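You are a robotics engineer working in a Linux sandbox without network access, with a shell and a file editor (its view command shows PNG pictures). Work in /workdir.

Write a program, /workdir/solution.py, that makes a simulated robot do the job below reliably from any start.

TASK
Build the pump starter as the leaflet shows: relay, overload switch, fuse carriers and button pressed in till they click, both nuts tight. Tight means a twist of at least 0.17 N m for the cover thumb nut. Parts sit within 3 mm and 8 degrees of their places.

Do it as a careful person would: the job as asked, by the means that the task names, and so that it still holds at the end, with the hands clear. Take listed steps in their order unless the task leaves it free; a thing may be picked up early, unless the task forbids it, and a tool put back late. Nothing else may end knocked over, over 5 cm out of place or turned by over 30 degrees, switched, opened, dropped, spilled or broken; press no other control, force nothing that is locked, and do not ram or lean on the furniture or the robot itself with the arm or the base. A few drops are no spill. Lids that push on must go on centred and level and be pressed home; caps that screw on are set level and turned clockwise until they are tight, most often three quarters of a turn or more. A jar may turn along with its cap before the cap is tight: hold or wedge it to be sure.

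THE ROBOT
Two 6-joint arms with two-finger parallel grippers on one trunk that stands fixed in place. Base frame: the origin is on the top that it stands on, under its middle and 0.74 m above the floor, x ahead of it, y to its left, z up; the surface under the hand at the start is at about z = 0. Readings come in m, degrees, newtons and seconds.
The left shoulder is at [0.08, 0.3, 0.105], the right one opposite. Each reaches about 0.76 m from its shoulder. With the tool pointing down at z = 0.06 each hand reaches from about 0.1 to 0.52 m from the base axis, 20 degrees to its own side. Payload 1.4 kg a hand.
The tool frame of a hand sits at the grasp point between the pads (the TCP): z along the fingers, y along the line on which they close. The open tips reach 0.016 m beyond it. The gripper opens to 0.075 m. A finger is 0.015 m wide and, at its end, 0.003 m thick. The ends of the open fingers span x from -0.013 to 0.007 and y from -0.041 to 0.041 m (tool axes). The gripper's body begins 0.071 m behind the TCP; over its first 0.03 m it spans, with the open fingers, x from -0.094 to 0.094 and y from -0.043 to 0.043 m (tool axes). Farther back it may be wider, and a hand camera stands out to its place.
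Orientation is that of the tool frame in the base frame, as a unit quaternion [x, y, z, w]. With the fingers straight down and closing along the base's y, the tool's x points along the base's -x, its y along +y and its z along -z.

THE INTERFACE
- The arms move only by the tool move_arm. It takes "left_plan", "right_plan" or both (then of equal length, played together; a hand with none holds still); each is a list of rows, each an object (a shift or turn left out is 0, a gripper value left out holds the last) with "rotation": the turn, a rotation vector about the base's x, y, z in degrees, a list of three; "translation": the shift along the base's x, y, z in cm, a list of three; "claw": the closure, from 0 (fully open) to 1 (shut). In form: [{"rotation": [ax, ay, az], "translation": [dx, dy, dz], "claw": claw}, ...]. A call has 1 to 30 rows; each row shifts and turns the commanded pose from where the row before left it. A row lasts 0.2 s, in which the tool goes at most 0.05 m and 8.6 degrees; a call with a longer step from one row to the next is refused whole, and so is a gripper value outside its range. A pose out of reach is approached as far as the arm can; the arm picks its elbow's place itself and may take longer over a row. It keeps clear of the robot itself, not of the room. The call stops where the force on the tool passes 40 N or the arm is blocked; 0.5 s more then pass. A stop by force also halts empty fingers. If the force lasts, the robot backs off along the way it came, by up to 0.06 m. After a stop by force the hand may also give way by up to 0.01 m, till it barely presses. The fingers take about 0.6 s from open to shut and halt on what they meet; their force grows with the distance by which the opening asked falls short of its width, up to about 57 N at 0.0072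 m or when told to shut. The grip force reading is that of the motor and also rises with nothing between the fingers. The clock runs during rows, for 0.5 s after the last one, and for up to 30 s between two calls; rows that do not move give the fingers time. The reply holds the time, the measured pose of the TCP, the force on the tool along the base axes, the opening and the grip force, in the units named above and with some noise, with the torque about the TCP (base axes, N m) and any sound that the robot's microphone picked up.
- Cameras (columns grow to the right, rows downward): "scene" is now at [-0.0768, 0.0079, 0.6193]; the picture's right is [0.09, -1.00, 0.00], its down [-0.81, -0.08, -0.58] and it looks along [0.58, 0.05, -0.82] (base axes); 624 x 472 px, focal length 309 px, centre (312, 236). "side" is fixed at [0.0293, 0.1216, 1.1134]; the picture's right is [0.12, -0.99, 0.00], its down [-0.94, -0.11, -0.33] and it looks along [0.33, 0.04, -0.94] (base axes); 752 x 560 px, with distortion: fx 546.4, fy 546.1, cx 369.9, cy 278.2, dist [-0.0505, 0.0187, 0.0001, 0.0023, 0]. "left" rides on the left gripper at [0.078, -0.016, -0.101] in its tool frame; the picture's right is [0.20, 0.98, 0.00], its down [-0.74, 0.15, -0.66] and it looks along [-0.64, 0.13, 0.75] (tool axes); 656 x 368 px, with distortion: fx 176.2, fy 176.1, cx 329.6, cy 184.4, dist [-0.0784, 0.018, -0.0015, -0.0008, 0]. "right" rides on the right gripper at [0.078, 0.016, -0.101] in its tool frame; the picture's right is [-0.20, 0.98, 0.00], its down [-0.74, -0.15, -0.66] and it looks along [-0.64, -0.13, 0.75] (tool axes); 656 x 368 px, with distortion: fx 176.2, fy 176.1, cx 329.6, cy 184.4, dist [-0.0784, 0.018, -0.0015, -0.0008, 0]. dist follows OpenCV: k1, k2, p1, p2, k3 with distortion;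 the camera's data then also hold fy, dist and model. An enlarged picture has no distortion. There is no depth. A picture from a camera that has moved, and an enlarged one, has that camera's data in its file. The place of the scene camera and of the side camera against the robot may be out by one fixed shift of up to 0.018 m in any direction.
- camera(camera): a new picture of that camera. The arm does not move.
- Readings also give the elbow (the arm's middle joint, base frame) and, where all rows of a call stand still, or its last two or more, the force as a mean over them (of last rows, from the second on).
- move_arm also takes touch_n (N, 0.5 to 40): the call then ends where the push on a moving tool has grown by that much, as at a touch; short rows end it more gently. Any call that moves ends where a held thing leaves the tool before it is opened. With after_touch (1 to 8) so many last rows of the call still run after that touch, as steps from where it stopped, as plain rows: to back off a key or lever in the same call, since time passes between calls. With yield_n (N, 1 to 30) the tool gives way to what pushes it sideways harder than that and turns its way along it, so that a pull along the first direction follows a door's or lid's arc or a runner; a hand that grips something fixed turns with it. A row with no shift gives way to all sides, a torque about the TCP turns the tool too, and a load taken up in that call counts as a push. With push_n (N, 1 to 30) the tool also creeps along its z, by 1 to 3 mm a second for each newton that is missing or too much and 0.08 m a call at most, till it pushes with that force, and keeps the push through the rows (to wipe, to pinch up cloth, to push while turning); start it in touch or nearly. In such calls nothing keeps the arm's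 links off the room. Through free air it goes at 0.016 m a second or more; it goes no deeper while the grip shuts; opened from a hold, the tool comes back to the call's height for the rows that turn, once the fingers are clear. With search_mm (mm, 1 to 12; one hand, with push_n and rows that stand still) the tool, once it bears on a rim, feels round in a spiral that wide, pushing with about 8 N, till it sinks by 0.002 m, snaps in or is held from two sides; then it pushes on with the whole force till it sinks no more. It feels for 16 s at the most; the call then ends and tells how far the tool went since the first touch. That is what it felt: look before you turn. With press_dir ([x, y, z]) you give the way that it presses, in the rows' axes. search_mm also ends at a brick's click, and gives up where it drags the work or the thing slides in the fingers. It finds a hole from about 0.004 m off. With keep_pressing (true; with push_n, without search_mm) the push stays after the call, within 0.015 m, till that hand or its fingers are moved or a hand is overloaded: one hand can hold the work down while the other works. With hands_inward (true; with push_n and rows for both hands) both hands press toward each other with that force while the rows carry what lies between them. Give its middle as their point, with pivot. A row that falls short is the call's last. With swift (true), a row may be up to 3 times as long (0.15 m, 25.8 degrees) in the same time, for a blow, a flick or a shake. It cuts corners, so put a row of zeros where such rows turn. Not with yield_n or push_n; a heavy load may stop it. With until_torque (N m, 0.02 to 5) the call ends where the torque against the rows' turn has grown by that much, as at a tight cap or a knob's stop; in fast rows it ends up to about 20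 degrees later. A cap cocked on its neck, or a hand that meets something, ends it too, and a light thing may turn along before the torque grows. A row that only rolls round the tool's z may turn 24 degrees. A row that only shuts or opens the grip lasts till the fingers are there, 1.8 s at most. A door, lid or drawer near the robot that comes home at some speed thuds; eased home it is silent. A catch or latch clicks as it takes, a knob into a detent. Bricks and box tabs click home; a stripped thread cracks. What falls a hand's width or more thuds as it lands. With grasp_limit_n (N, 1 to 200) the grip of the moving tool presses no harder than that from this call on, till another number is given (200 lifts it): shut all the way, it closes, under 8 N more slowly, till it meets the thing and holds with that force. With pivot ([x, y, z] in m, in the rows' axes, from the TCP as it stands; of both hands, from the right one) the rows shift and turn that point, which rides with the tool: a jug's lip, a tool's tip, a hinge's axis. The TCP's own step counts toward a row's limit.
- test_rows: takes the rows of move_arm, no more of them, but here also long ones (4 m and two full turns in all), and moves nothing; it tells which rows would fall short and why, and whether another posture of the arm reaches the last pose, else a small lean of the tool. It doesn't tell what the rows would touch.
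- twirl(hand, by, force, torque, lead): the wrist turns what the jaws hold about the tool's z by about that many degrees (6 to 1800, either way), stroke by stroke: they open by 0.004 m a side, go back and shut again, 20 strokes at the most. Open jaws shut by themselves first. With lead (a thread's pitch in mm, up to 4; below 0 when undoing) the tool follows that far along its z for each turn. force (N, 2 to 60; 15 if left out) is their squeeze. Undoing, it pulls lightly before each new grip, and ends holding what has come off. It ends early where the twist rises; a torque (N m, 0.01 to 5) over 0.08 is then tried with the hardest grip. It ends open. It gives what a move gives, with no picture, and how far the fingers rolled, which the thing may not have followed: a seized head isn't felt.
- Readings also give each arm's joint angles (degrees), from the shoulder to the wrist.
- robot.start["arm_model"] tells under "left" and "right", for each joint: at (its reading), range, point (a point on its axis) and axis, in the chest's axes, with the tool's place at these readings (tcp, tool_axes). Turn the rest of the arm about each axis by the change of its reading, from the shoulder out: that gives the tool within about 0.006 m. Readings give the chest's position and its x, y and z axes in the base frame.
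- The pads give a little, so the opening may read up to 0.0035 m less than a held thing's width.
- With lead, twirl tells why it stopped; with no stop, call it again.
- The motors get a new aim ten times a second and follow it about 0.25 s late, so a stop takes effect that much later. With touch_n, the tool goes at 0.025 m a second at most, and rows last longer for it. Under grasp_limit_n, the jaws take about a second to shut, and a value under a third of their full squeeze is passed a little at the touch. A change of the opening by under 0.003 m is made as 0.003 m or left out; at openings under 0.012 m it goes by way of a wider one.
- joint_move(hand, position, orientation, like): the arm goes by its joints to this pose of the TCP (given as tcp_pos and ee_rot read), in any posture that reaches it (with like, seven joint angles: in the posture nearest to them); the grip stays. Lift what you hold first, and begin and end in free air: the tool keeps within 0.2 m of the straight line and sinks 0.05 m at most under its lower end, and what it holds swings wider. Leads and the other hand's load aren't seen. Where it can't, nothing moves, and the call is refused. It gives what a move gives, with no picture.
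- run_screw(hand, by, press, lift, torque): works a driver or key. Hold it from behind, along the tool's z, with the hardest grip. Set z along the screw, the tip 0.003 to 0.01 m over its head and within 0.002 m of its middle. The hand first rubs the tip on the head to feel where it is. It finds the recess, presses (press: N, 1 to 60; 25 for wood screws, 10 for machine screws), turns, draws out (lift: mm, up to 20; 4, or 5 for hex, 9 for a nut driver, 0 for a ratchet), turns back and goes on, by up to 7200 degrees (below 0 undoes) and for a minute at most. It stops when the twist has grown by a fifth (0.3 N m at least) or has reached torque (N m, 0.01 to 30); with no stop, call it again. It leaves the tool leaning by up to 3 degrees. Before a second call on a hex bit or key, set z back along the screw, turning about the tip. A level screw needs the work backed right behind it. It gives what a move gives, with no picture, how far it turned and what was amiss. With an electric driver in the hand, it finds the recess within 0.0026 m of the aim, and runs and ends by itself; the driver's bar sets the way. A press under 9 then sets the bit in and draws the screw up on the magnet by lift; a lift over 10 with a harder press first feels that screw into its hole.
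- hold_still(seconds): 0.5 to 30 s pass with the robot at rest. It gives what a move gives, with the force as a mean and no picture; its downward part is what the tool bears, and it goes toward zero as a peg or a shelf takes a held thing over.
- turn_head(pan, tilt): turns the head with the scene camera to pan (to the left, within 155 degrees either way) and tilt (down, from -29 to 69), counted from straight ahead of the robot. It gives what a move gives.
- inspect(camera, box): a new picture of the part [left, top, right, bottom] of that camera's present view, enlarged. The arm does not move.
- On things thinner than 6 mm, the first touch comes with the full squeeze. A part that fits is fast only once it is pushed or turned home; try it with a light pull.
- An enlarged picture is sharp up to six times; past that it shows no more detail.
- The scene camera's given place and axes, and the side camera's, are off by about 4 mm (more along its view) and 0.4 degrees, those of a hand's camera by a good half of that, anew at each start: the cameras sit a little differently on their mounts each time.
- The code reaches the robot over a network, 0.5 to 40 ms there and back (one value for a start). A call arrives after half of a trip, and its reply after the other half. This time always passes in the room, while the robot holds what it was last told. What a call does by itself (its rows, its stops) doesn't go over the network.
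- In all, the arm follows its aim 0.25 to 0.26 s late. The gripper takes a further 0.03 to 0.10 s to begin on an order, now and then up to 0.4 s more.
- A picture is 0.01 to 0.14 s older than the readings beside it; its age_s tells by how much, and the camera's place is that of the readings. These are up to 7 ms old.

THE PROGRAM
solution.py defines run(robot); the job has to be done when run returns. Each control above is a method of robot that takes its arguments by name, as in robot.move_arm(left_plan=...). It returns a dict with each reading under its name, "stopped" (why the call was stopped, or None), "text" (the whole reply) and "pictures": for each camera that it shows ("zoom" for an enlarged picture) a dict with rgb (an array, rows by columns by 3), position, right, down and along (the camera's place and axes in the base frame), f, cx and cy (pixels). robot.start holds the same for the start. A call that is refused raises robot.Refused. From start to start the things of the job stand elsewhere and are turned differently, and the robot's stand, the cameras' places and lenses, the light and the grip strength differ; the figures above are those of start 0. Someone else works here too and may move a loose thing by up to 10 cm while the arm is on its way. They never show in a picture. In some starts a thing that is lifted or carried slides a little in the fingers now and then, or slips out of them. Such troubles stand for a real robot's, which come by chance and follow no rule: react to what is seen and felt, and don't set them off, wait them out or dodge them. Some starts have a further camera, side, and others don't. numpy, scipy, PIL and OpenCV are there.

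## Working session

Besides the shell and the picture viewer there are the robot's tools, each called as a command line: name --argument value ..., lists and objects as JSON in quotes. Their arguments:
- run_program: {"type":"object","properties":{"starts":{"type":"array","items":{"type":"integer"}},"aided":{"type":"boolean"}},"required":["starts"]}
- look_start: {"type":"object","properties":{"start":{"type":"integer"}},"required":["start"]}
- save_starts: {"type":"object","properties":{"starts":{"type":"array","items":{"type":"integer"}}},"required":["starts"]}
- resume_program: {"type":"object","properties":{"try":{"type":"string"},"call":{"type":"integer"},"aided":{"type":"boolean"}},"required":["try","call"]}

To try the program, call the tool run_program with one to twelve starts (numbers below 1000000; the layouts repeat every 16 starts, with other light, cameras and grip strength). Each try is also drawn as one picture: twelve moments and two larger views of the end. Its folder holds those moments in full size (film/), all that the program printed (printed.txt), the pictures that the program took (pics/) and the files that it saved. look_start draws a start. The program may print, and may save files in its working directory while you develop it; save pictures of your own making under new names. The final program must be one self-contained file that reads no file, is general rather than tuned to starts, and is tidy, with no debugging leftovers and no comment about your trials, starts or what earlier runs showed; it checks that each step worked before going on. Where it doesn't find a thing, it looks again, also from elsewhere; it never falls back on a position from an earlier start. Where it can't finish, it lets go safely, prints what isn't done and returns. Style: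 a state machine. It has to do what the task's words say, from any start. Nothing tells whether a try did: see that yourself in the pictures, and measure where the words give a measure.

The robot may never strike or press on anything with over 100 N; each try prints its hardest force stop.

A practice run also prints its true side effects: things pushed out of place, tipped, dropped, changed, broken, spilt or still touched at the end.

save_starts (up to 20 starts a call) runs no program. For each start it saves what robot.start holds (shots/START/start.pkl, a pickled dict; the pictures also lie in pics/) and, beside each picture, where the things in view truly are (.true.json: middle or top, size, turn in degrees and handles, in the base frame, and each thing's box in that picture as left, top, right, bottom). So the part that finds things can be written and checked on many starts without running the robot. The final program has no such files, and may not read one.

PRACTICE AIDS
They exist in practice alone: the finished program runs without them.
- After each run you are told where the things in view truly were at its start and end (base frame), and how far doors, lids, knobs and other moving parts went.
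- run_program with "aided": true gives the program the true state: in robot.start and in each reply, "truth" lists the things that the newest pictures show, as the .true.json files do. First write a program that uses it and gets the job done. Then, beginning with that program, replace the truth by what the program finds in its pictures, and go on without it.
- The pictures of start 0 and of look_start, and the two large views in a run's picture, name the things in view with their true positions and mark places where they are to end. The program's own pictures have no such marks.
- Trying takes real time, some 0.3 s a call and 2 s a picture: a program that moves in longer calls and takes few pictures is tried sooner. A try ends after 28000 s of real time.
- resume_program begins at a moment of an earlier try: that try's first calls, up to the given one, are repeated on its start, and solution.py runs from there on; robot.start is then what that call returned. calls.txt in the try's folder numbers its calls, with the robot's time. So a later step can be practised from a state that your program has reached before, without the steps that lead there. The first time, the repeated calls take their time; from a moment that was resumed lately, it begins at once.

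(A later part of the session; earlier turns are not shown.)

```bash
cd /workdir; cat src/g_robot.py
```

```text
# --------------------------------------------------------------------------------------------
# Cameras and arms
# --------------------------------------------------------------------------------------------


class Setback(Exception):
    """Something didn't go as planned, and the job has to take stock again."""


def heard(reply, *sounds):
    return any(sound in line for line in reply["text"].splitlines() if line.startswith("heard") for sound in sounds)


class Camera:
    """A camera whose believed pose, self.pose, is kept up to date by locate()."""

    def __init__(self, robot, name):
        self.robot, self.name = robot, name
        self.lens = robot.camera(camera=name)["pictures"][name]
        self.mat = View(self.lens).mat

    def picture(self):
        view = View(self.robot.camera(camera=self.name)["pictures"][self.name])
        view.pose = self.locate(view.given)
        return view

    def pixels(self, points):
        """Where points are in the whole picture, and that picture's size."""
        local = apply(inv(self.pose), points)
        flat = local[:, :2] / np.maximum(local[:, 2:], 20)
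        square = np.minimum((flat ** 2).sum(1, keepdims=True), 3)
        k1, k2 = self.lens.get("dist", (0, 0))[:2]
        pixels = flat * (1 + k1 * square + k2 * square ** 2) * self.lens["f"] + (self.lens["cx"], self.lens["cy"])
        return pixels, np.array(np.shape(self.lens["rgb"])[1::-1])

    def close_up(self, points, margin):
        """An enlarged picture of these points and a margin round them."""
        points = np.reshape(points, (-1, 3))
        pixels, size = self.pixels(np.vstack([points + side * margin * self.pose[:3, axis]
                                              for side in (-1, 1) for axis in (0, 1)]))
        low, high = np.clip(pixels.min(0), 0, size), np.clip(pixels.max(0), 0, size)
        half = size / 2 * np.clip(((high - low) / size).max(), 1 / 6, 1)
        middle = np.clip((low + high) / 2, half, size - half)
        box = [int(round(edge)) for edge in (*(middle - half), *(middle + half))]
        view = View(self.robot.inspect(camera=self.name, box=box)["pictures"]["zoom"], self.mat)
        view.pose = self.locate(view.given)
        return view


class Head(Camera):
    """The scene camera. It is set right by the housing, which stands level on the mat."""

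    def __init__(self, robot):
        super().__init__(robot, "scene")
        self.correction = np.eye(4)
        self.home = self.aim = tuple(robot.start["head pan, tilt"])
        self.locate(picture_pose(self.lens))

    def locate(self, given):
        self.given, self.pose = given, self.correction @ given
        return self.pose

    def correct(self, seen, true):
        self.correction = true @ inv(seen) @ self.correction
        self.locate(self.given)

    def face(self, pan, tilt):
        if (pan, tilt) != self.aim:
            self.robot.turn_head(pan=pan, tilt=tilt)
            self.aim = pan, tilt
            self.picture()


class Calibration:
    """How an arm's true pose differs from its readings, learnt from sightings of the housing.

    The rows of the errors: the base's pose, the joints' zeros, their gains, their give under
    gravity, their play, and the tool's pose on the wrist.
    """
    USUAL = np.array([[0] * 6, [0] * 6, [0] * 6, [0, 0.1, 0.1, 0, 0.1, 0],
                      [-0.15, -0.03, -0.03, -0.06, -0.1, -0.17], [0] * 6])
    DOUBT = np.array([[12, 12, 5, 0.5, 0.5, 0.3], [1, 2, 2.5, 3, 3, 4], [0.3] * 6,
                      [0.01, 0.15, 0.25, 0.5, 0.6, 0.01], [0.05] * 6, [1.5, 1.5, 1.5, 0.3, 0.3, 0.3]])
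    MIDDLE = np.array([20, 20, 90, 70, 90, 0])

    def __init__(self, side):
        self.side, self.sightings = side, []
        self.set_errors(self.USUAL)

    def set_errors(self, errors):
        self.errors = errors
        self.base, self.end = (shift(*row[:3]) @ turn(row[3:]) for row in errors[[0, 5]])

    def twist(self, joints, play):
        """How far each joint truly is from its reading."""
        _, zero, gain, give, slack, _ = self.errors
        torques = gravity_torques(self.side, links(self.side, joints))
        return zero + gain * (joints - self.MIDDLE) / 60 + give * torques + slack * play

    def links(self, joints, play=0):
        chain = [self.base @ link for link in links(self.side, joints + self.twist(joints, play))]
        return chain[:-1] + [chain[-1] @ self.end]

    def joints_for(self, tools, play=0):
        """The readings at which the tool truly has these poses."""
        true = joints_for(self.side, inv(self.base) @ tools @ inv(self.end))
        return true - self.twist(true - self.twist(true, play), play)

    def learn(self, joints, play, in_tool, true, doubts):
        """Takes in that a thing at a true pose was seen at a pose in the tool's frame."""
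        self.sightings.append((joints, play, in_tool, true, doubts))
        joints, play, in_tool, true, doubts = map(np.array, zip(*self.sightings))

        def misfit(scaled):
            self.set_errors(self.USUAL + self.DOUBT * scaled.reshape(6, 6))
            seen = self.links(joints, play)[-1] @ in_tool
            twist = np.degrees(np.cross(true[:, :3, :3], seen[:, :3, :3], axis=1).sum(2) / 2)
            return np.r_[(np.c_[seen[:, :3, 3] - true[:, :3, 3], twist] / doubts).ravel(), scaled]

        start = ((self.errors - self.USUAL) / self.DOUBT).ravel()
        misfit(least_squares(misfit, start, loss="soft_l1", f_scale=2.0, ftol=1e-4).x)


class Arm(Camera):
    """One arm with its camera. Its poses are true ones, as far as they are known.

    A joint trails its command by LAG and its link trails the joint by PLAY; drag and slack keep
    track of the side to which each does so.
    """
    LAG, PLAY = 0.15, 0.15

    def __init__(self, robot, side):
        super().__init__(robot, side)
        self.side, self.model, self.local = side, Calibration(side), np.eye(4)
        self.held, self.grip = None, None
        self.drag, self.slack = np.zeros((2, 6))
        self.given_mount = self.mount = inv(self.reading_in(robot.start)) @ picture_pose(self.lens)
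        self.take(robot.start)

    def reading_in(self, reply):
        reading = shift(*np.array(reply[self.side + "_tcp_pos"]) * 1000)
        reading[:3, :3] = Rotation.from_quat(reply[self.side + "_ee_rot"]).as_matrix()
        return reading

    def take(self, reply):
        """Takes in the readings of a reply."""
        self.gap = reply[self.side + "_finger_gap"] * 1000
        self.force = np.array(reply[self.side + "_force"])
        self.joints = np.delete(np.array(reply[self.side + "_joint angles"], float), 2)
        self.locate(self.reading_in(reply) @ self.given_mount)

    def locate(self, given):
        self.reading = given @ inv(self.given_mount)
        finer = joints_for(self.side, self.reading)
        if np.abs(finer - self.joints).max() < 2:
            self.joints = finer
        self.slack = np.clip(self.slack, self.joints - self.PLAY, self.joints + self.PLAY)
        self.play = (self.joints - self.slack) / self.PLAY
        self.tool = self.local @ self.model.links(self.joints, self.play)[-1]
        self.pose = self.tool @ self.mount
        return self.pose

    def correct(self, seen, true):
        """Learns from a thing seen at one pose that is at the other, and makes up the rest locally."""
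        in_tool = inv(self.tool) @ seen
        self.model.learn(self.joints, self.play, in_tool, true, (0.8, 0.8, 0.8, 0.2, 0.2, 0.2))
        self.set_local(true @ inv(self.model.links(self.joints, self.play)[-1] @ in_tool))

    def set_local(self, local):
        self.local = local
        self.locate(self.reading @ self.given_mount)

    def forget_local(self):
        self.set_local(np.eye(4))

    def links(self, joints):
        return [self.local @ link for link in self.model.links(joints)]

    def joints_for(self, tools, play=0):
        return self.model.joints_for(inv(self.local) @ tools, play)

    def hand(self, tool, gap):
        """The hand's pieces, each a body with its pose."""
        return fingers_at(tool, gap) + [(PALMS[self.side], tool)]

    def scene(self):
        chain = self.links(self.joints)
        return self.hand(self.tool, self.gap) + [(limb, chain[link]) for link, limb in LIMBS.items()]

    def send(self, rows, **options):
        """Plays rows until they end or are stopped; gives the last reply."""
        for first in range(0, len(rows), 30):
            reply = self.robot.move_arm(**{self.side + "_plan": rows[first:first + 30]}, **options)
            self.take(reply)
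            if reply["stopped"]:
                break
        return reply

    def rows(self, path, stride):
        """The rows that lead from where the arm is through a list of joint readings."""
        if not np.isfinite(path).all():
            raise Setback("a pose is out of reach")
        rows, last, drag = [], self.reading, self.drag
        for before, joints in zip([self.joints, *path], path):
            self.drag = np.clip(self.drag + (joints - before) / 0.08, -1, 1)
            pose = links(self.side, joints + self.LAG * (self.drag - drag))[-1]
            step, twist = pose[:3, 3] - last[:3, 3], turn_between(last, pose)
            count = int(max(norm(step) / stride, norm(twist) / 8.3)) + 1
            rows += [{"translation": (step / count / 10).tolist(), "rotation": (twist / count).tolist()}] * count
            last = pose
        for joints in path[:-1]:
            self.slack = np.clip(self.slack, joints - self.PLAY, joints + self.PLAY)
        return rows

    def line(self, goal):
        """Joint readings along the straight way to a pose."""
        count = int(max(norm(goal[:3, 3] - self.tool[:3, 3]) / 20, norm(turn_between(self.tool, goal)) / 7)) + 1
        tools = np.array([blend(self.tool, goal, (k + 1) / count) for k in range(count)])
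        ahead = self.joints_for(tools)
        return self.joints_for(tools, np.clip((ahead - self.slack) / self.PLAY, -1, 1))

    def follow(self, path, stride=20):
        """Goes through joint readings in free air."""
        stopped = self.send(self.rows(path, stride))["stopped"]
        if stopped:
            raise Setback(f"the {self.side} arm was stopped: {stopped}")

    def sweep(self, postures):
        """Goes through postures by turning the joints evenly, with a short halt at each."""
        path, last = [], self.joints
        for posture in postures:
            tools = links(self.side, np.linspace(last, posture, 11))[-1]
            length = norm(np.diff(tools[:, :3, 3], axis=0), axis=1).max() * 10
            twist = max(norm(turn_between(a, b)) for a, b in zip(tools, tools[1:])) * 10
            path += [*np.linspace(last, posture, int(max(length / 38, twist / 8)) + 2)[1:], posture]
            last = posture
        self.follow(path, 45)

    def move(self, goal, stride=20, within=None):
        """Goes straight to a pose, and goes on correcting until it is within so many mm."""
        self.follow(self.line(goal), stride)
        for _ in range(4 if within else 0):
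            if norm(goal[:3, 3] - self.tool[:3, 3]) < within and norm(turn_between(self.tool, goal)) < 0.8:
                break
            self.follow(self.line(blend(self.tool, goal, 0.75)))

    def push(self, force, seconds, **options):
        """Presses straight down; gives the reply."""
        return self.send([{}] * round(seconds / 0.2), push_n=force, press_dir=[0, 0, -1], **options)

    def press(self, force):
        """Goes straight down until the push has grown by this force; gives the reply."""
        return self.send([{"translation": [0, 0, -0.3]}] * 30, touch_n=force)

    def open(self, gap):
        self.send([{"claw": float(np.clip(1 - gap / OPEN_GAP, 0, 1))}], grasp_limit_n=200)

    def squeeze(self, force):
        self.send([{"claw": 1.0}], grasp_limit_n=force)
```

```bash
cd /workdir; cat src/h_bench.py
```

```text
# --------------------------------------------------------------------------------------------
# The bench: where everything is, and safe ways between
# --------------------------------------------------------------------------------------------

TUCKED = np.array([0.0, -10, 100, 86, 90, 0])
PARKED = np.array([-135.0, 10, 80, 86, 90, 0])
LEVERS = np.array([10, 10, 8, 5.5, 4, 2.5])  # mm that the hand may move for a degree of each joint
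STAND_CLOUD = STAND.cloud(10)
LIMB_CLOUDS = {link: limb.cloud(25) for link, limb in LIMBS.items()}
BACK_WALL = np.array([(x, 200, z) for x in range(-900, 900, 40) for z in range(0, 500, 40)], float)
SURE = 0.55


def joint_room(joints):
    """How many degrees a posture is from the nearest limit or from a straight elbow."""
    room = np.minimum(joints - LOWEST, HIGHEST - joints).min(-1)
    return np.nan_to_num(np.minimum(room, (joints[..., 2] - 24) / 2), nan=-1.0)


def arm_room(hand, chain, cloud, enough):
    """The room, up to enough, that a hand's pieces and the limbs have from a cloud and the upper arm."""
    enough = 2.5 * clearance(hand, apply(chain[1], LIMB_CLOUDS[1]), enough / 2.5)
    return clearance(hand + [(LIMBS[2], chain[2]), (LIMBS[3], chain[3])], cloud, enough)


def tucked(joints):
    return np.r_[joints[0], TUCKED[1:5], np.clip(joints[5], -60, 60)]


class Bench:
    """What is known of the things and the robot, and the means of finding out more."""

    def __init__(self, robot, kinds):
        self.head = Head(robot)
        self.arms = [Arm(robot, side) for side in SIGN]
        self.housing, self.leaflet = Thing(HOUSING), Thing(LEAFLET)
        self.parts = [Thing(kind) for kind in kinds]
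        self.mat_outline = None
        self.random = np.random.default_rng(0)

    def standing(self, without=None):
        """The things whose places are known and which aren't in a hand."""
        carried = [arm.held for arm in self.arms]
        return [thing for thing in (self.housing, self.leaflet, *self.parts)
                if thing.pose is not None and thing is not without and thing not in carried]

    def loose(self):
        return [part for part in self.parts if not part.fitted and all(part is not arm.held for arm in self.arms)]

    def robot_scene(self):
        return [(STAND, np.eye(4))] + [piece for arm in self.arms for piece in arm.scene()]

    def scene(self, without=None):
        """Everything that a picture may show, as (body, pose)."""
        carried = [(arm.held.kind.body, arm.tool @ arm.grip) for arm in self.arms if arm.held not in (None, without)]
        return self.robot_scene() + carried + [(thing.kind.body, thing.pose)
                                               for thing in self.standing(without) if thing.known]

    def obstacles(self, arm, without=None, alone=False):
        """Points on everything that this arm must not touch; alone leaves the other arm out."""
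        clouds = [STAND_CLOUD] + [apply(thing.pose, thing.kind.cloud) for thing in self.standing(without)]
        if self.leaflet.known:
            clouds.append(apply(self.leaflet.pose, BACK_WALL))
        for other in self.arms:
            if other is not arm and not alone:
                chain = other.links(other.joints)
                clouds += [apply(chain[link], cloud) for link, cloud in LIMB_CLOUDS.items()]
                clouds += [apply(pose, body.points) for body, pose in other.hand(other.tool, other.gap)]
        return np.vstack(clouds)

    # Moving

    def room(self, arm, joints, cloud):
        """How far the arm and its load are, in this posture, from the cloud and the mat."""
        chain = arm.links(joints)
        hand = arm.hand(chain[-1], arm.gap) + ([(arm.held.kind.body, chain[-1] @ arm.grip)] if arm.held else [])
        return arm_room(hand, chain, cloud, min(70.0, altitude(hand)))

    def waypoints(self, arm, end):
        """Postures that may lead away from this one: straight up, lifted back, drawn in, at random."""
        tool = arm.links(end)[-1]
        above = [end, *arm.joints_for(np.array([shift(z=rise) @ tool for rise in (25, 55, 90)]))]
        lifted = [posture - (0, back, 0, 0, 0, 0) for posture in above for back in (0, 12, 28)]
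        near = end - (0, 12, 0, 0, 0, 0) + self.random.normal(size=(30, 6)) * (10, 10, 12, 16, 14, 20)
        return [*lifted[1:], tucked(end), tucked(end) - (0, 15, 15, 0, 0, 0), tucked(end) - (0, 20, 30, 20, 0, 0), *near]

    def way(self, arm, goal, berth, widening):
        """The shortest list of postures to the goal on which the room widens up to berth, or None."""
        cloud, nodes = self.obstacles(arm), [arm.joints, goal]
        ends = [(arm.links(end)[-1][:3, 3], self.room(arm, end, cloud)) for end in nodes]
        nodes = np.array(nodes + [via for end in nodes for via in self.waypoints(arm, end) if joint_room(via) > 2])
        lengths = np.abs(nodes[:, None] - nodes) @ LEVERS + 150
        failures = np.zeros(len(nodes))

        @functools.cache
        def room_at(a, b, share):
            joints = nodes[a] + share * (nodes[b] - nodes[a])
            here = arm.links(joints)[-1][:3, 3]
            needed = min(berth, *(min(0.8 * room, room - 1.5) + widening * norm(here - end) for end, room in ends))
            return self.room(arm, joints, cloud), needed

        def clear(a, b):
            for node in (a, b):
                if np.less(*room_at(node, node, 0.0)):
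                    lengths[node] = lengths[:, node] = np.inf
            share = 0.0
            while share < 1 and np.isfinite(lengths[a, b]):
                room, needed = room_at(a, b, share)
                if room < needed:
                    lengths[a, b] = lengths[b, a] = np.inf
                    failures[[a, b]] += 1
                share += max(room - needed / 2, 6) / (lengths[a, b] - 149)
            return np.isfinite(lengths[a, b])

        for _ in range(250):
            costs = lengths + 100 * failures * (np.arange(len(nodes)) > 1)
            onward, path = dijkstra(costs, indices=1, return_predecessors=True)[1], [0]
            if onward[0] < 0:
                break
            while path[-1] != 1:
                path.append(onward[path[-1]])
            if all(clear(*sorted(pair)) for pair in zip(path, path[1:])):
                return nodes[path[1:]]
        return None

    def travel(self, arm, goal, berth=28.0):
        """Takes the arm to a posture by a way on which it touches nothing."""
        for other in self.arms:
            if other is not arm and goal is not PARKED:
                self.park(other)
        if self.room(arm, goal, self.obstacles(arm)) < 0:
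            raise Setback(f"something is where the {arm.side} arm is to go")
        for share, widening in ((1.0, 0.15), (0.75, 0.08), (0.55, 0.04)):
            postures = self.way(arm, goal, berth * share, widening)
            if postures is not None:
                return arm.sweep(postures)
        raise Setback(f"there is no free way for the {arm.side} arm")

    def hover(self, arm, tool, heights):
        """Takes the tool over a pose, to the first of these heights that is well within reach."""
        postures = arm.joints_for(np.array([shift(z=height) @ tool for height in heights]))
        room = np.minimum(joint_room(postures), 6)
        if room.max() < 1:
            raise Setback("a pose is out of reach")
        self.travel(arm, postures[room.argmax()])

    def park(self, arm):
        if np.abs(arm.joints - PARKED).max() > 8:
            self.travel(arm, PARKED)

    def swing_back(self, arm):
        """Parks an arm before anything is known: it is drawn in first, and turns on the spot."""
        arm.sweep([tucked(arm.joints), tucked(PARKED), PARKED])

    # The housing, and the cameras' and arms' errors

    def find_housing(self):
        view, others = self.head.picture(), self.robot_scene()
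        for spot in spots(view, hue_picture(view, others), HOUSING):
            zoom = self.head.close_up(spot, 150)
            pose = recognise(zoom, HOUSING, spot, zoom.among(others), HOUSING.rests)[1]
            if pose is not None:
                found = fit([zoom], HOUSING.body, pose, freedoms(pose, (5, 5, 15), (1, 1, 2)), others, (8, 4, 3))
                if found.score > 0.6:
                    self.housing.place(shift(*found.pose[:2, 3]) @ rz(heading(found.pose[:3, 0])))
                    self.head.correct(found.pose, self.housing.pose)
                    return True
        return False

    def find_surroundings(self):
        """Finds the leaflet and how far the mat goes."""
        view, others = self.head.picture(), self.scene(self.leaflet)
        hue_of = hue_picture(view, others)
        score, pose = find_leaflet(view, hue_of, self.housing.pose)
        if score > 0.6:
            self.leaflet.place(fit([view], LEAFLET.body, pose, on_mat(pose, 10), others, (5, 3)).pose)
        mat, points = from_above(view, hue_of == MAT_HUE, 0.0, 0.0)
        self.mat_outline = ConvexHull(points[cv2.erode(mat, np.ones((7, 7))) > 0][:, :2]).equations

    def housing_in(self, view, wide=False):
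        """Fits the housing in a view; wide if the camera may be several degrees off."""
        pose, middle = self.housing.pose, apply(self.housing.pose, (0, 0, 25))
        attached = [(part.kind.body, inv(pose) @ part.pose) for part in self.standing() if part.fitted]
        others = view.among([piece for piece in self.scene(self.housing)
                             if not any(piece[1] is part.pose for part in self.parts if part.fitted)])
        scale = view.focal[0] / view.depth(middle)
        if wide:
            guesses = []
            for roll in range(-9, 10, 3):
                sight = middle - view.pose[:3, 3]
                rolled = shift(*middle) @ turn(sight / norm(sight) * roll) @ shift(*-middle) @ pose
                pixels, score = slide(view, HOUSING.body, rolled, int(view.focal[0] * 0.16), others)
                guesses.append((score, swing(view, middle, pixels) @ rolled))
            pose = max(guesses, key=lambda guess: guess[0])[1]
        twists = freedoms(view.pose, turns=(1, 1, 1)) + freedoms(pose @ shift(z=25), (6, 6, 6), (2, 2, 2))
        reaches = [int(scale * size) + 3 for size in ((9, 5, 2, 0) if wide else (4, 1.5, 0))]
        return fit([view], HOUSING.body, pose, twists, others, reaches, attached)

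    def sight_housing(self, camera, wide=False):
        """Corrects a camera's pose by a close-up of the housing; gives the view, if it is there."""
        corners = list(itertools.product((-100, 100), (-66, 66), (0, 45)))
        view = camera.close_up(apply(self.housing.pose, corners), 45 if wide else 5)
        found = self.housing_in(view, wide)
        if found.score < 0.6 and not wide:
            found = max(found, self.housing_in(view, True), key=lambda result: result.score)
        if found.score < 0.55 or found.count < 150:
            return None
        camera.correct(found.pose, self.housing.pose)
        view.pose = camera.pose
        return view

    def find_mount(self, arm):
        """Measures where the hand's camera sits, from its picture of the fingers."""
        fingers = Body([Solid(apply(pose, solid.points), solid.colour)
                        for body, pose in fingers_at(np.eye(4), arm.gap) for solid in body.solids])
        view = arm.close_up(apply(arm.tool, [(0, y, z) for y in (-45, 45) for z in (-25, TIP)]), 5)
        found = fit([view], fingers, arm.tool, freedoms(arm.pose, (2, 2, 2), (0.2, 0.2, 0.2)), (), (14, 8, 4, 3))
        if found.score > 0.55:
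            arm.mount = inv(found.pose) @ arm.pose
        return found.score > 0.55

    def viewpoints(self, arm, count):
        """Postures, as unlike as can be, from which the hand's camera sees the housing."""
        middle = apply(self.housing.pose, (0, 0, 20))
        facing = -SIGN[arm.side] * heading(middle - shoulder(arm.side))
        joints = self.random.uniform((facing - 45, -30, 50, -50, 45, -100), (facing + 45, 55, 140, 45, 135, 100), (6000, 6))
        joints[:, 3] += 180 - joints[:, 1] - joints[:, 2]
        cameras = arm.links(joints)[-1] @ arm.mount
        x, y, depth = (inv(cameras) @ (*middle, 1)).T[:3]
        good = ((joint_room(joints) > 10) & (np.abs(x) < 0.6 * depth) & (y > -0.5 * depth) & (y < -0.05 * depth)
                & (depth > 170) & (depth < 340) & (cameras[:, 2, 3] > 0.65 * norm([x, y, depth], axis=0)))
        cloud = self.obstacles(arm, alone=True)
        joints = np.array([q for q in joints[good][:150] if self.room(arm, q, cloud) > 50]).reshape(-1, 6)
        scaled = joints * (2, 2, 1.5, 1, 1.3, 0.6)
        apart = 1 / (1 + norm(joints[:, 3:] - (70, 90, 0), axis=1))
        for k in range(min(count, len(joints))):
            chosen = apart.argmax()
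            yield joints[chosen]
            apart = np.minimum(apart if k else np.inf, norm(scaled - scaled[chosen], axis=1))

    def calibrate(self, arm):
        """Learns the arm's errors by looking at the housing from several postures."""
        mounted = self.find_mount(arm)
        for joints in self.viewpoints(arm, 12):
            self.travel(arm, joints, berth=45)
            mounted = mounted or (not arm.model.sightings and self.find_mount(arm))
            self.sight_housing(arm, wide=True)
            arm.forget_local()
            if len(arm.model.sightings) >= 6:
                break
        return len(arm.model.sightings) >= 3

    # The loose parts

    def identify(self, part, view, spot, rests):
        merit, pose = recognise(view, part.kind, spot, view.among(self.scene(part)), rests)
        if merit > SURE:
            part.place(pose)
        return part.known

    def search(self, camera):
        """Checks the loose parts against a new picture and looks in it for those that are missing."""
        view, zooms = camera.picture(), {}
        for part in self.loose():
            if part.known and agreement(view, part.kind, part.pose, self.scene(part))[0] < 0.3:
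                part.known = False
        for unusual in (False, True):
            for part in sorted(self.loose(), key=lambda part: part.kind.hue == NO_HUE):
                kind = part.kind
                rests = [rest for i, rest in enumerate(kind.rests) if (i != kind.marked) == unusual]
                if part.known or not rests:
                    continue
                for spot in filter(self.is_on_mat, spots(view, hue_picture(view, self.scene()), kind)):
                    key = (*(spot[:2] // 12), kind is COVER)
                    if key not in zooms:
                        zooms[key] = camera.close_up(spot, 1.3 * kind.radius + 20)
                    if self.identify(part, zooms[key], spot, rests):
                        break

    def is_on_mat(self, point, margin=-25.0):
        return (self.mat_outline @ (*point[:2], 1)).max() < -margin

    def sight_part(self, arm, part):
        """Measures a loose part and its neighbours from close by, and the hand's height by it."""
        kind, pose = part.kind, part.pose
        view = arm.close_up(pose[:3, 3], kind.radius + 30)
        others = view.among(self.scene(part))
        scale = view.focal[0] / view.depth(pose[:3, 3])
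        pose = swing(view, pose[:3, 3], slide(view, kind.body, pose, int(9 * scale), others)[0]) @ pose
        pose = shift(*pose[:3, 3]) @ shift(*-part.pose[:3, 3]) @ part.pose
        merit, pose = refit(view, kind, pose, freedoms(shift(*pose[:3, 3]), (4, 4, 1.5), (0.4, 0.4, 6)), others)
        if merit < SURE:
            return False
        resting = settled(kind, pose)
        arm.set_local(shift(z=resting[2, 3] - pose[2, 3]) @ arm.local)
        part.place(resting)
        view.pose = arm.pose
        for other in self.loose():
            if other is not part and other.known and norm(other.pose[:2, 3] - resting[:2, 3]) < other.kind.radius + 70:
                merit, pose = refit(view, other.kind, other.pose, on_mat(other.pose, 4), view.among(self.scene(other)))
                if merit > SURE:
                    other.place(settled(other.kind, pose))
        return True

    def load_in(self, view, arm, doubt):
        """Measures in a view how the part sits in the fingers; tells whether that succeeded."""
        kind = arm.held.kind
        pose = arm.tool @ squared(kind, arm.grip)
        pads = frame(*arm.tool[:3, :3].T, apply(pose, Z * kind.handle[1]))
        twists = freedoms(pads, (doubt, 0.4, doubt), (0.3, 2 * doubt, 0.3))
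        twists += freedoms(pose, turns=(0, 0, doubt)) if kind is COVER else []
        merit, pose = refit(view, kind, pose, twists, view.among(self.scene(arm.held)), doubt + 1)
        if merit > SURE:
            arm.grip = inv(arm.tool) @ pose
        return merit > SURE

    def sight_load(self, arm):
        view = arm.close_up(apply(arm.tool @ arm.grip, arm.held.kind.body.points), 12)
        return self.load_in(view, arm, 2.5) or self.load_in(view, arm, 8)

    def sight_seat(self, arm, seat):
        """Measures the held part and the housing round its seat in one picture."""
        points = arm.held.kind.body.points
        view = arm.close_up(np.vstack([apply(arm.tool @ arm.grip, points), apply(seat, points)]), 32)
        found = self.housing_in(view)
        if found.score > 0.55 and found.count > 100:
            arm.set_local(self.housing.pose @ inv(found.pose) @ arm.local)
            view.pose = arm.pose
        return self.load_in(view, arm, 1.0)
```

```bash
cd /workdir; cat src/i_plan.py src/j_job.py
```

```text
# --------------------------------------------------------------------------------------------
# Planning: which hand takes a part how, and where it is set down on the way
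# --------------------------------------------------------------------------------------------

PICK_SPREAD, SEAT_SPREAD = 16.0, 7.0
PICK_LIFT, TRANSFER_COST = 32.0, 8.0


@functools.cache
def grasps(kind):
    """The tool's poses in a part's frame, the widths that they grip, and how poor each is."""
    (half, height), found = kind.handle, []
    tumbles = len(kind.rests) > 1
    sides = [(rz(azimuth), azimuth % 180 == 0) for azimuth in range(0, 360, 15 if half[0] == half[1] else 90)]
    if kind in (RELAY, FUSE):
        sides += [(rx(90), True), (rx(-90), True)]
    for side, square in sides:
        depth, width, top = half if half[0] == half[1] else np.abs(side[:3, :3].T) @ half
        for base in (0, 90, 180, 270) if tumbles and (square or not kind.round) else (0,):
            start = shift(z=height) @ side @ ry(base)
            extent = depth if base % 180 else top
            bite = min(kind.bite, 2 * extent - 3.5) / 2
            for tilt in (0, -12, 12, -24, 24, -32):
                hand = ry(tilt) @ DOWN @ shift(2, 0, bite - TIP)
                lowest = apply(hand, [(-5.8, 0, TIP), (5.7, 0, TIP)])[:, 2].min()
                found.append((start @ shift(z=extent - 2 * bite - lowest) @ hand, 2 * width,
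                              (tilt / 22) ** 2 + max(0, width - depth) / 10))
            short = 0.8 * max(0, 10.5 - min(depth, top))
            for tilt in (37, 42, 46) if tumbles and (square or not kind.round) else ():
                found.append((start @ ry(tilt) @ shift(z=short) @ DOWN @ shift(z=-TIP), 2 * width, 4.0))
    return tuple(map(np.array, zip(*found)))


def leaning(tools, places):
    """The turns by which parts are left leaning when set down, to keep a slanted hand off the mat."""
    slant = np.degrees(np.arcsin(tools[..., 2, 0]))
    angles = np.clip(slant - 38, 0, 8) + np.clip(slant + 47, -8, 0)
    axes = tools[..., :3, 1] * np.radians(angles)[..., None]
    turns = np.tile(np.eye(4), (*angles.shape, 1, 1))
    turns[..., :3, :3] = Rotation.from_rotvec(-axes.reshape(-1, 3)).as_matrix().reshape(*angles.shape, 3, 3)
    turns[..., :3, 3] = places[..., :3, 3] - (turns[..., :3, :3] @ places[..., :3, 3:])[..., 0]
    turns[..., 2, 3] += np.abs(angles) * 0.13
    return turns


def shortfall(room, least, ample):
    """A cost that is nothing with ample room, grows as it gets less, and is endless below least."""
    return np.where(room >= least, 6 * (np.maximum(ample - room, 0) / (ample - least)) ** 2, np.inf)


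def seat_poses(bench, step):
    """The poses in which a step's part may sit."""
    return np.array([bench.housing.pose @ step.seat @ rz(yaw) for yaw in range(0, 360, 15 if step.kind.round else 180)])


def stopovers(bench, part, pose):
    """Poses on free mat for a part that now rests as in this pose, and how cramped each is."""
    kind = part.kind
    cloud = np.vstack([STAND_CLOUD[STAND_CLOUD[:, 2] < 200]]
                      + [apply(thing.pose, thing.kind.cloud) for thing in bench.standing(part)])
    points = pixel_grid((90, -600), (540, 600), 10).reshape(-1, 2)
    free = cKDTree(cloud[:, :2]).query(points)[0] - norm(kind.half[:2])
    reach = np.min([norm(points - shoulder(side)[:2], axis=1) for side in SIGN], 0)
    best = {}
    for point, room, radius in sorted(zip(points, free, reach), key=lambda row: row[1]):
        if room > 14 and 190 < radius < 440 and bench.is_on_mat(point, kind.radius + 35):
            best[tuple(point // 90)] = point, room
    rests = [kind.rests[0]]
    if pose[2, 2] < 0.7:
        up = np.round(pose[2, :3] / np.abs(pose[2, :3]).max() * 0.501)
        ups = [up] if abs(up[2]) < 0.5 else [X, -X] if kind.round else [X, -X, Y, -Y]
        rests += [shift(z=kind.half @ np.abs(up)) @ turn(np.cross(up, Z) * 90) for up in ups]
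    places = [(shift(*point) @ rz(yaw) @ rest, shortfall(room, 0, 70) / 3 + norm(point - pose[:2, 3]) / 300)
              for point, room in best.values() for yaw in range(0, 360, 20) for rest in rests]
    return np.array([place for place, _ in places]).reshape(-1, 4, 4), np.array([cost for _, cost in places])


class Transfer:
    """One carry: the arm, the tool's pose in the part's frame, the width gripped, and where to."""

    def __init__(self, arm, grasp, width, target, final, cost):
        self.arm, self.grasp, self.width = arm, grasp, width
        self.target, self.final, self.cost = target, final, cost


class Route:
    """The search for the cheapest chain of carries that brings a part to its seat.

    Places are the part's poses: where it is, its seats, and stopovers on the mat. A hold is an
    arm with a grasp. Reach is worked out for all pairs at once, room only for those that are used.
    """

    def __init__(self, bench, step, part, carrier=None, shunned=()):
        self.bench, self.step, self.part, self.carrier = bench, step, part, carrier
        poses, widths, costs = grasps(step.kind)
        self.holds = [(arm, *grasp) for arm in bench.arms for grasp in zip(poses, widths, costs)]
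        if carrier:
            self.holds.append((carrier, inv(carrier.grip), carrier.gap, 0.0))
        self.shunned = shunned
        self.clouds = {arm: bench.obstacles(arm, part, alone=True) for arm in bench.arms}
        self.seats = len(seat_poses(bench, step))
        self.places = np.zeros((0, 4, 4))
        self.pick, self.put = np.zeros((2, 0, len(self.holds)))
        self.checked = set()

    def add(self, places, extra, lift):
        """Adds places, with the cost of taking the part up and of leaving it there by each hold."""
        pick, put = np.full((2, len(places), len(self.holds)), np.inf)
        grips, poor = (np.array([hold[i] for hold in self.holds]) for i in (1, 3))
        for arm in self.bench.arms:
            mine = np.array([hold[0] is arm for hold in self.holds])
            rows, columns = np.nonzero(mine & (places[:, 2, :3] @ grips[:, :3, 2].T < -0.55))
            tools = places[rows] @ grips[columns]
            room = np.minimum(joint_room(arm.joints_for(tools)), joint_room(arm.joints_for(shift(z=lift) @ tools)) + 1)
            cost = shortfall(room, 4, 16) + poor[columns] / 2
            pick[rows, columns] = cost + shortfall(altitude(arm.hand(tools, 0)), 2.5, 6) / 2
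            leant = leaning(tools, places[rows]) @ tools
            put[rows, columns] = cost + shortfall(altitude(arm.hand(leant, 0)), 2.5, 10) + extra[rows]
        self.places = np.concatenate([self.places, places])
        self.pick, self.put = np.vstack([self.pick, pick]), np.vstack([self.put, put])

    def check(self, place, hold):
        """Adds the cost of being cramped to a pair."""
        arm, grasp, width, poor = self.holds[hold]
        seated = 0 < place <= self.seats
        tool = self.places[place] @ grasp
        hand = arm.hand(tool, width + (SEAT_SPREAD if seated else PICK_SPREAD))
        room = arm_room(hand, arm.links(arm.joints_for(tool)), self.clouds[arm], 10.0)
        cost = shortfall(room, 0.5, 4) + 2 * poor if seated else shortfall(room, 1.5, 10)
        if seated and self.step.finish == "tighten":
            cost += stroke_cost(self.bench, arm, tool, self.places[place], width, self.clouds[arm])
        cost += 6 * sum(other is arm and norm(pose - tool) < 4 and norm(turn_between(pose, tool)) < 20
                        for other, pose in self.shunned)
        self.pick[place, hold] += cost
        self.put[place, hold] += cost
        self.checked.add((place, hold))

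    def cheapest(self):
        """The best chain as far as is known: its cost and a list of (from, hold, to)."""
        left = np.full(len(self.places), np.inf)
        left[1:1 + self.seats] = 0
        for _ in range(4):
            onward = (self.put + left[:, None])[1:]
            totals = self.pick + onward.min(0) + TRANSFER_COST
            left = totals.min(1)
            left[1:1 + self.seats] = 0
        chain, place = [], 0
        while np.isfinite(left[0]) and not 0 < place <= self.seats:
            hold = totals[place].argmin()
            chain.append((place, hold, onward[:, hold].argmin() + 1))
            place = chain[-1][2]
        return left[0], chain

    def settle(self):
        for _ in range(600):
            cost, chain = self.cheapest()
            fresh = {(place, hold) for start, hold, end in chain for place in (start, end)} - self.checked
            if not fresh:
                return cost, chain
            for pair in fresh:
                self.check(*pair)
        return np.inf, []

    def first_transfer(self):
        """The first carry of the best chain, or None if there is no chain."""
        pose = self.carrier.tool @ self.carrier.grip if self.carrier else self.part.pose
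        self.add(pose[None], np.zeros(1), PICK_LIFT)
        if self.carrier:
            self.pick[0] = np.r_[np.full(len(self.holds) - 1, np.inf), 0]
            self.checked.add((0, len(self.holds) - 1))
        self.add(seat_poses(self.bench, self.step), np.zeros(self.seats), self.step.lift)
        cost, chain = self.settle()
        if cost > (3.5 if self.carrier else 2.5) * TRANSFER_COST:
            self.add(*stopovers(self.bench, self.part, self.part.pose), PICK_LIFT)
            if self.carrier:
                self.pick[1:, -1] = np.inf
            cost, chain = self.settle()
        if not chain:
            return None
        _, hold, end = chain[0]
        return Transfer(*self.holds[hold][:3], self.places[end], end <= self.seats, cost)


def stroke_range(bench, arm, tool, axis, gap, cloud):
    """How far the tool can turn about an upright axis each way: anticlockwise, clockwise."""
    about, limits = shift(*axis[:3, 3]), []
    for sign in (1, -1):
        limit = 0
        for angle in range(10, 71, 10):
            turned = about @ rz(sign * angle) @ inv(about) @ tool
            joints = arm.joints_for(turned)
            if joint_room(joints) < 5 or arm_room(arm.hand(turned, gap), arm.links(joints), cloud, 3.0) < 2:
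                break
            limit = angle
        limits.append(limit)
    return limits


def stroke_cost(bench, arm, tool, axis, width, cloud):
    return shortfall(sum(stroke_range(bench, arm, tool, axis, width + SEAT_SPREAD, cloud)), 20, 120) * 2
# --------------------------------------------------------------------------------------------
# The job
# --------------------------------------------------------------------------------------------

HOVER = (55, 45, PICK_LIFT)
PATIENCE = 25
ASIDE = ((0, 0), (0, 0), (1.5, 0), (-1.5, 0), (0, 1.3), (0, -1.3))


class Job:
    """The state machine. Each state is a method that gives the next state, or None at the end."""

    def __init__(self, robot):
        self.robot = robot
        self.bench = Bench(robot, [step.kind for step in STEPS])
        self.todo = list(STEPS)
        self.part = self.transfer = self.arm = None
        self.shunned, self.setbacks = [], 0

    @property
    def step(self):
        return self.todo[0]

    def run(self, state):
        while state:
            try:
                state = state()
            except (Setback, self.robot.Refused) as trouble:
                print(f"Setback: {trouble}")
                self.setbacks += 1
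                state = self.recover

    def survey(self):
        """Gets the arms out of the way and finds the housing and the parts."""
        bench = self.bench
        for arm in bench.arms:
            bench.swing_back(arm)
        if not bench.find_housing():
            raise Setback("the housing is not in sight")
        bench.find_surroundings()
        bench.search(bench.head)
        return self.calibrate

    def calibrate(self):
        for arm in self.bench.arms:
            if not self.bench.calibrate(arm):
                raise Setback(f"the {arm.side} hand's camera doesn't find the housing")
        return self.choose

    def choose(self):
        """Decides on the next carry."""
        if not self.todo:
            return self.finish
        bench, step = self.bench, self.step
        carrier = next((arm for arm in bench.arms if arm.held), None)
        parts = [carrier.held] if carrier else [part for part in bench.loose() if part.kind is step.kind and part.known]
        if not parts:
            return self.look_round
        for arm in bench.arms:
            if arm is not carrier:
                arm.forget_local()
        options = [(Route(bench, step, part, carrier, self.shunned).first_transfer(), part) for part in parts]
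        options = [option for option in options if option[0]]
        if not options:
            raise Setback(f"there is no way to bring the {step.kind.name} to its place")
        self.transfer, self.part = min(options, key=lambda option: option[0].cost)
        self.arm = self.transfer.arm
        if not carrier:
            return self.approach
        return self.present if self.transfer.final else self.set_down

    def look_round(self):
        bench = self.bench
        for arm in bench.arms:
            bench.park(arm)
        bench.search(bench.head)
        if not any(part.kind is self.step.kind and part.known for part in bench.loose()):
            raise Setback(f"no {self.step.kind.name} is in sight")
        return self.choose

    def approach(self):
        """Goes over the part and measures it from there."""
        bench, arm, part, transfer = self.bench, self.arm, self.part, self.transfer
        arm.open(transfer.width + PICK_SPREAD)
        expected = part.pose
        bench.hover(arm, expected @ transfer.grasp, HOVER)
        bench.search(arm)
        if part.known and not bench.sight_part(arm, part):
            part.known = False
            bench.search(arm)
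            return self.choose
        tool = part.pose @ transfer.grasp
        joints = arm.joints_for(tool)
        if (not part.known or norm(part.pose[:3, 3] - expected[:3, 3]) > 15 or joint_room(joints) < 2
                or norm(turn_between(expected, part.pose)) > 25
                or arm_room(arm.hand(tool, arm.gap), arm.links(joints), bench.obstacles(arm, part), 2.0) < 1):
            return self.choose
        return self.grip

    def grip(self):
        """Takes the part up and measures how it sits in the fingers."""
        bench, arm, part, transfer = self.bench, self.arm, self.part, self.transfer
        tool = part.pose @ transfer.grasp
        arm.move(shift(z=PICK_LIFT - 8) @ tool)
        arm.move(tool, 10, within=1.5)
        arm.squeeze(part.kind.squeeze)
        if not -5 < arm.gap - transfer.width < 2:
            raise Setback(f"the fingers missed the {part.kind.name}")
        arm.held, arm.grip = part, squared(part.kind, inv(arm.tool) @ part.pose)
        arm.move(shift(z=PICK_LIFT) @ arm.tool, 10)
        if not bench.sight_load(arm):
            raise Setback(f"the {part.kind.name} can't be made out in the fingers")
        return self.choose

    def set_down(self):
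        """Leaves the part on the mat, to take it up again another way."""
        bench, arm, part, target = self.bench, self.arm, self.part, self.transfer.target
        arm.forget_local()
        bench.hover(arm, leaning(target @ inv(arm.grip), target) @ target @ inv(arm.grip), HOVER)
        bench.search(arm)
        bench.sight_load(arm)
        tool = leaning(target @ inv(arm.grip), target) @ target @ inv(arm.grip)
        arm.move(shift(z=4) @ tool, 15)
        arm.push(2, 1)
        print("set down at", (arm.tool - tool)[:3, 3])
        arm.open(arm.gap + PICK_SPREAD)
        arm.held = None
        part.place(settled(part.kind, arm.tool @ arm.grip))
        arm.move(shift(z=PICK_LIFT) @ arm.tool, 15)
        if not bench.sight_part(arm, part):
            part.known = False
            bench.search(arm)
        return self.choose

    def present(self):
        """Brings the part to just above its seat."""
        bench, arm, step, target = self.bench, self.arm, self.step, self.transfer.target
        arm.forget_local()
        bench.hover(arm, target @ inv(arm.grip), (step.lift + 25, step.lift + 12, step.lift))
        bench.sight_housing(arm)
        if not bench.sight_load(arm):
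            raise Setback(f"the {step.kind.name} can't be made out in the fingers")
        arm.move(shift(z=step.lift) @ target @ inv(arm.grip), within=1.5)
        arm.move(shift(z=step.entry + 5) @ target @ inv(arm.grip), 8)
        bench.sight_seat(arm, target)
        return self.insert

    def height(self):
        """How far the held part is above its seat."""
        return (self.arm.tool @ self.arm.grip)[2, 3] - self.transfer.target[2, 3]

    def miss(self, aim):
        """How far the foot of the held part is, at worst, from straight above its place."""
        kind = self.step.kind
        foot = [(0, 0, -kind.half[2])] if kind.round else [(x, 0, -kind.half[2]) for x in kind.half[0] * np.array([-1, 1])]
        return norm((apply(self.arm.tool @ self.arm.grip, foot) - apply(aim, foot))[:, :2], axis=1).max()

    def insert(self):
        """Lowers the part into its seat, trying a little to either side if it lands on the rim."""
        bench, arm, step = self.bench, self.arm, self.step
        for aside in ASIDE:
            across = arm.tool[:3, 1] * (1, 1, 0)
            aim = shift(*(aside[0] * np.cross(across, Z) + aside[1] * across)) @ self.transfer.target
            for _ in range(6):
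                arm.move(blend(arm.tool, shift(z=step.entry + 2.5) @ aim @ inv(arm.grip), 0.85), 1.2)
                print("miss %.2f height %.1f" % (self.miss(aim), self.height()))
                if self.miss(aim) < 0.7 and self.height() < step.entry + 4:
                    break
            arm.move(shift(z=step.entry - 7) @ aim @ inv(arm.grip), 1.2)
            print("DOWN miss %.2f height %.1f" % (self.miss(aim), self.height()))
            if self.height() < step.entry - 2.5:
                return self.press
            arm.move(shift(z=self.height() + 11 - step.entry) @ arm.tool)
            bench.sight_seat(arm, self.transfer.target)
        raise Setback(f"the {step.kind.name} doesn't go into its seat")

    def press(self):
        arm = self.arm
        for force in (18, 26):
            reply = arm.press(force if self.step.finish == "click" else force - 8)
            print("height", self.height())
            if heard(reply, "click", "snap") or self.step.finish == "seat" and self.height() < 1:
                break
        return self.release

    def release(self):
        bench, arm, part = self.bench, self.arm, self.part
        bench.sight_seat(arm, self.transfer.target)
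        print("SEATED", six(inv(self.transfer.target) @ arm.tool @ arm.grip))
        arm.open(self.transfer.width + SEAT_SPREAD + 2)
        arm.held, part.fitted = None, True
        part.place(self.transfer.target)
        arm.move(shift(z=25) @ arm.tool, 10)
        return self.check

    def check(self):
        bench, arm, part = self.bench, self.arm, self.part
        bench.sight_housing(arm)
        view = arm.close_up(part.pose[:3, 3], part.kind.radius + 25)
        merit, pose = refit(view, part.kind, part.pose, freedoms(part.pose, (0.3, 0.3, 3), (1, 1, 1)), view.among(bench.scene(part)))
        print("seated", merit, six(inv(part.pose) @ pose))
        self.todo.pop(0)
        self.shunned = []
        return self.choose

    def recover(self):
        """Takes stock after a setback: lifts the hand clear and checks what it holds."""
        bench, arm = self.bench, self.arm
        if self.setbacks > 3 or arm is None:
            return None
        if arm.held and arm.gap < self.transfer.width - 6:
            print(f"The {arm.held.kind.name} has slipped out of the fingers.")
            arm.held.known, arm.held = False, None
        if not arm.held:
            arm.open(self.transfer.width + SEAT_SPREAD + 2)
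        arm.move(shift(z=PICK_LIFT) @ arm.tool, 10)
        bench.search(arm)
        return self.choose

    def finish(self):
        for arm in self.bench.arms:
            self.bench.park(arm)


def run(robot):
    job = Job(robot)
    job.run(job.survey)
```

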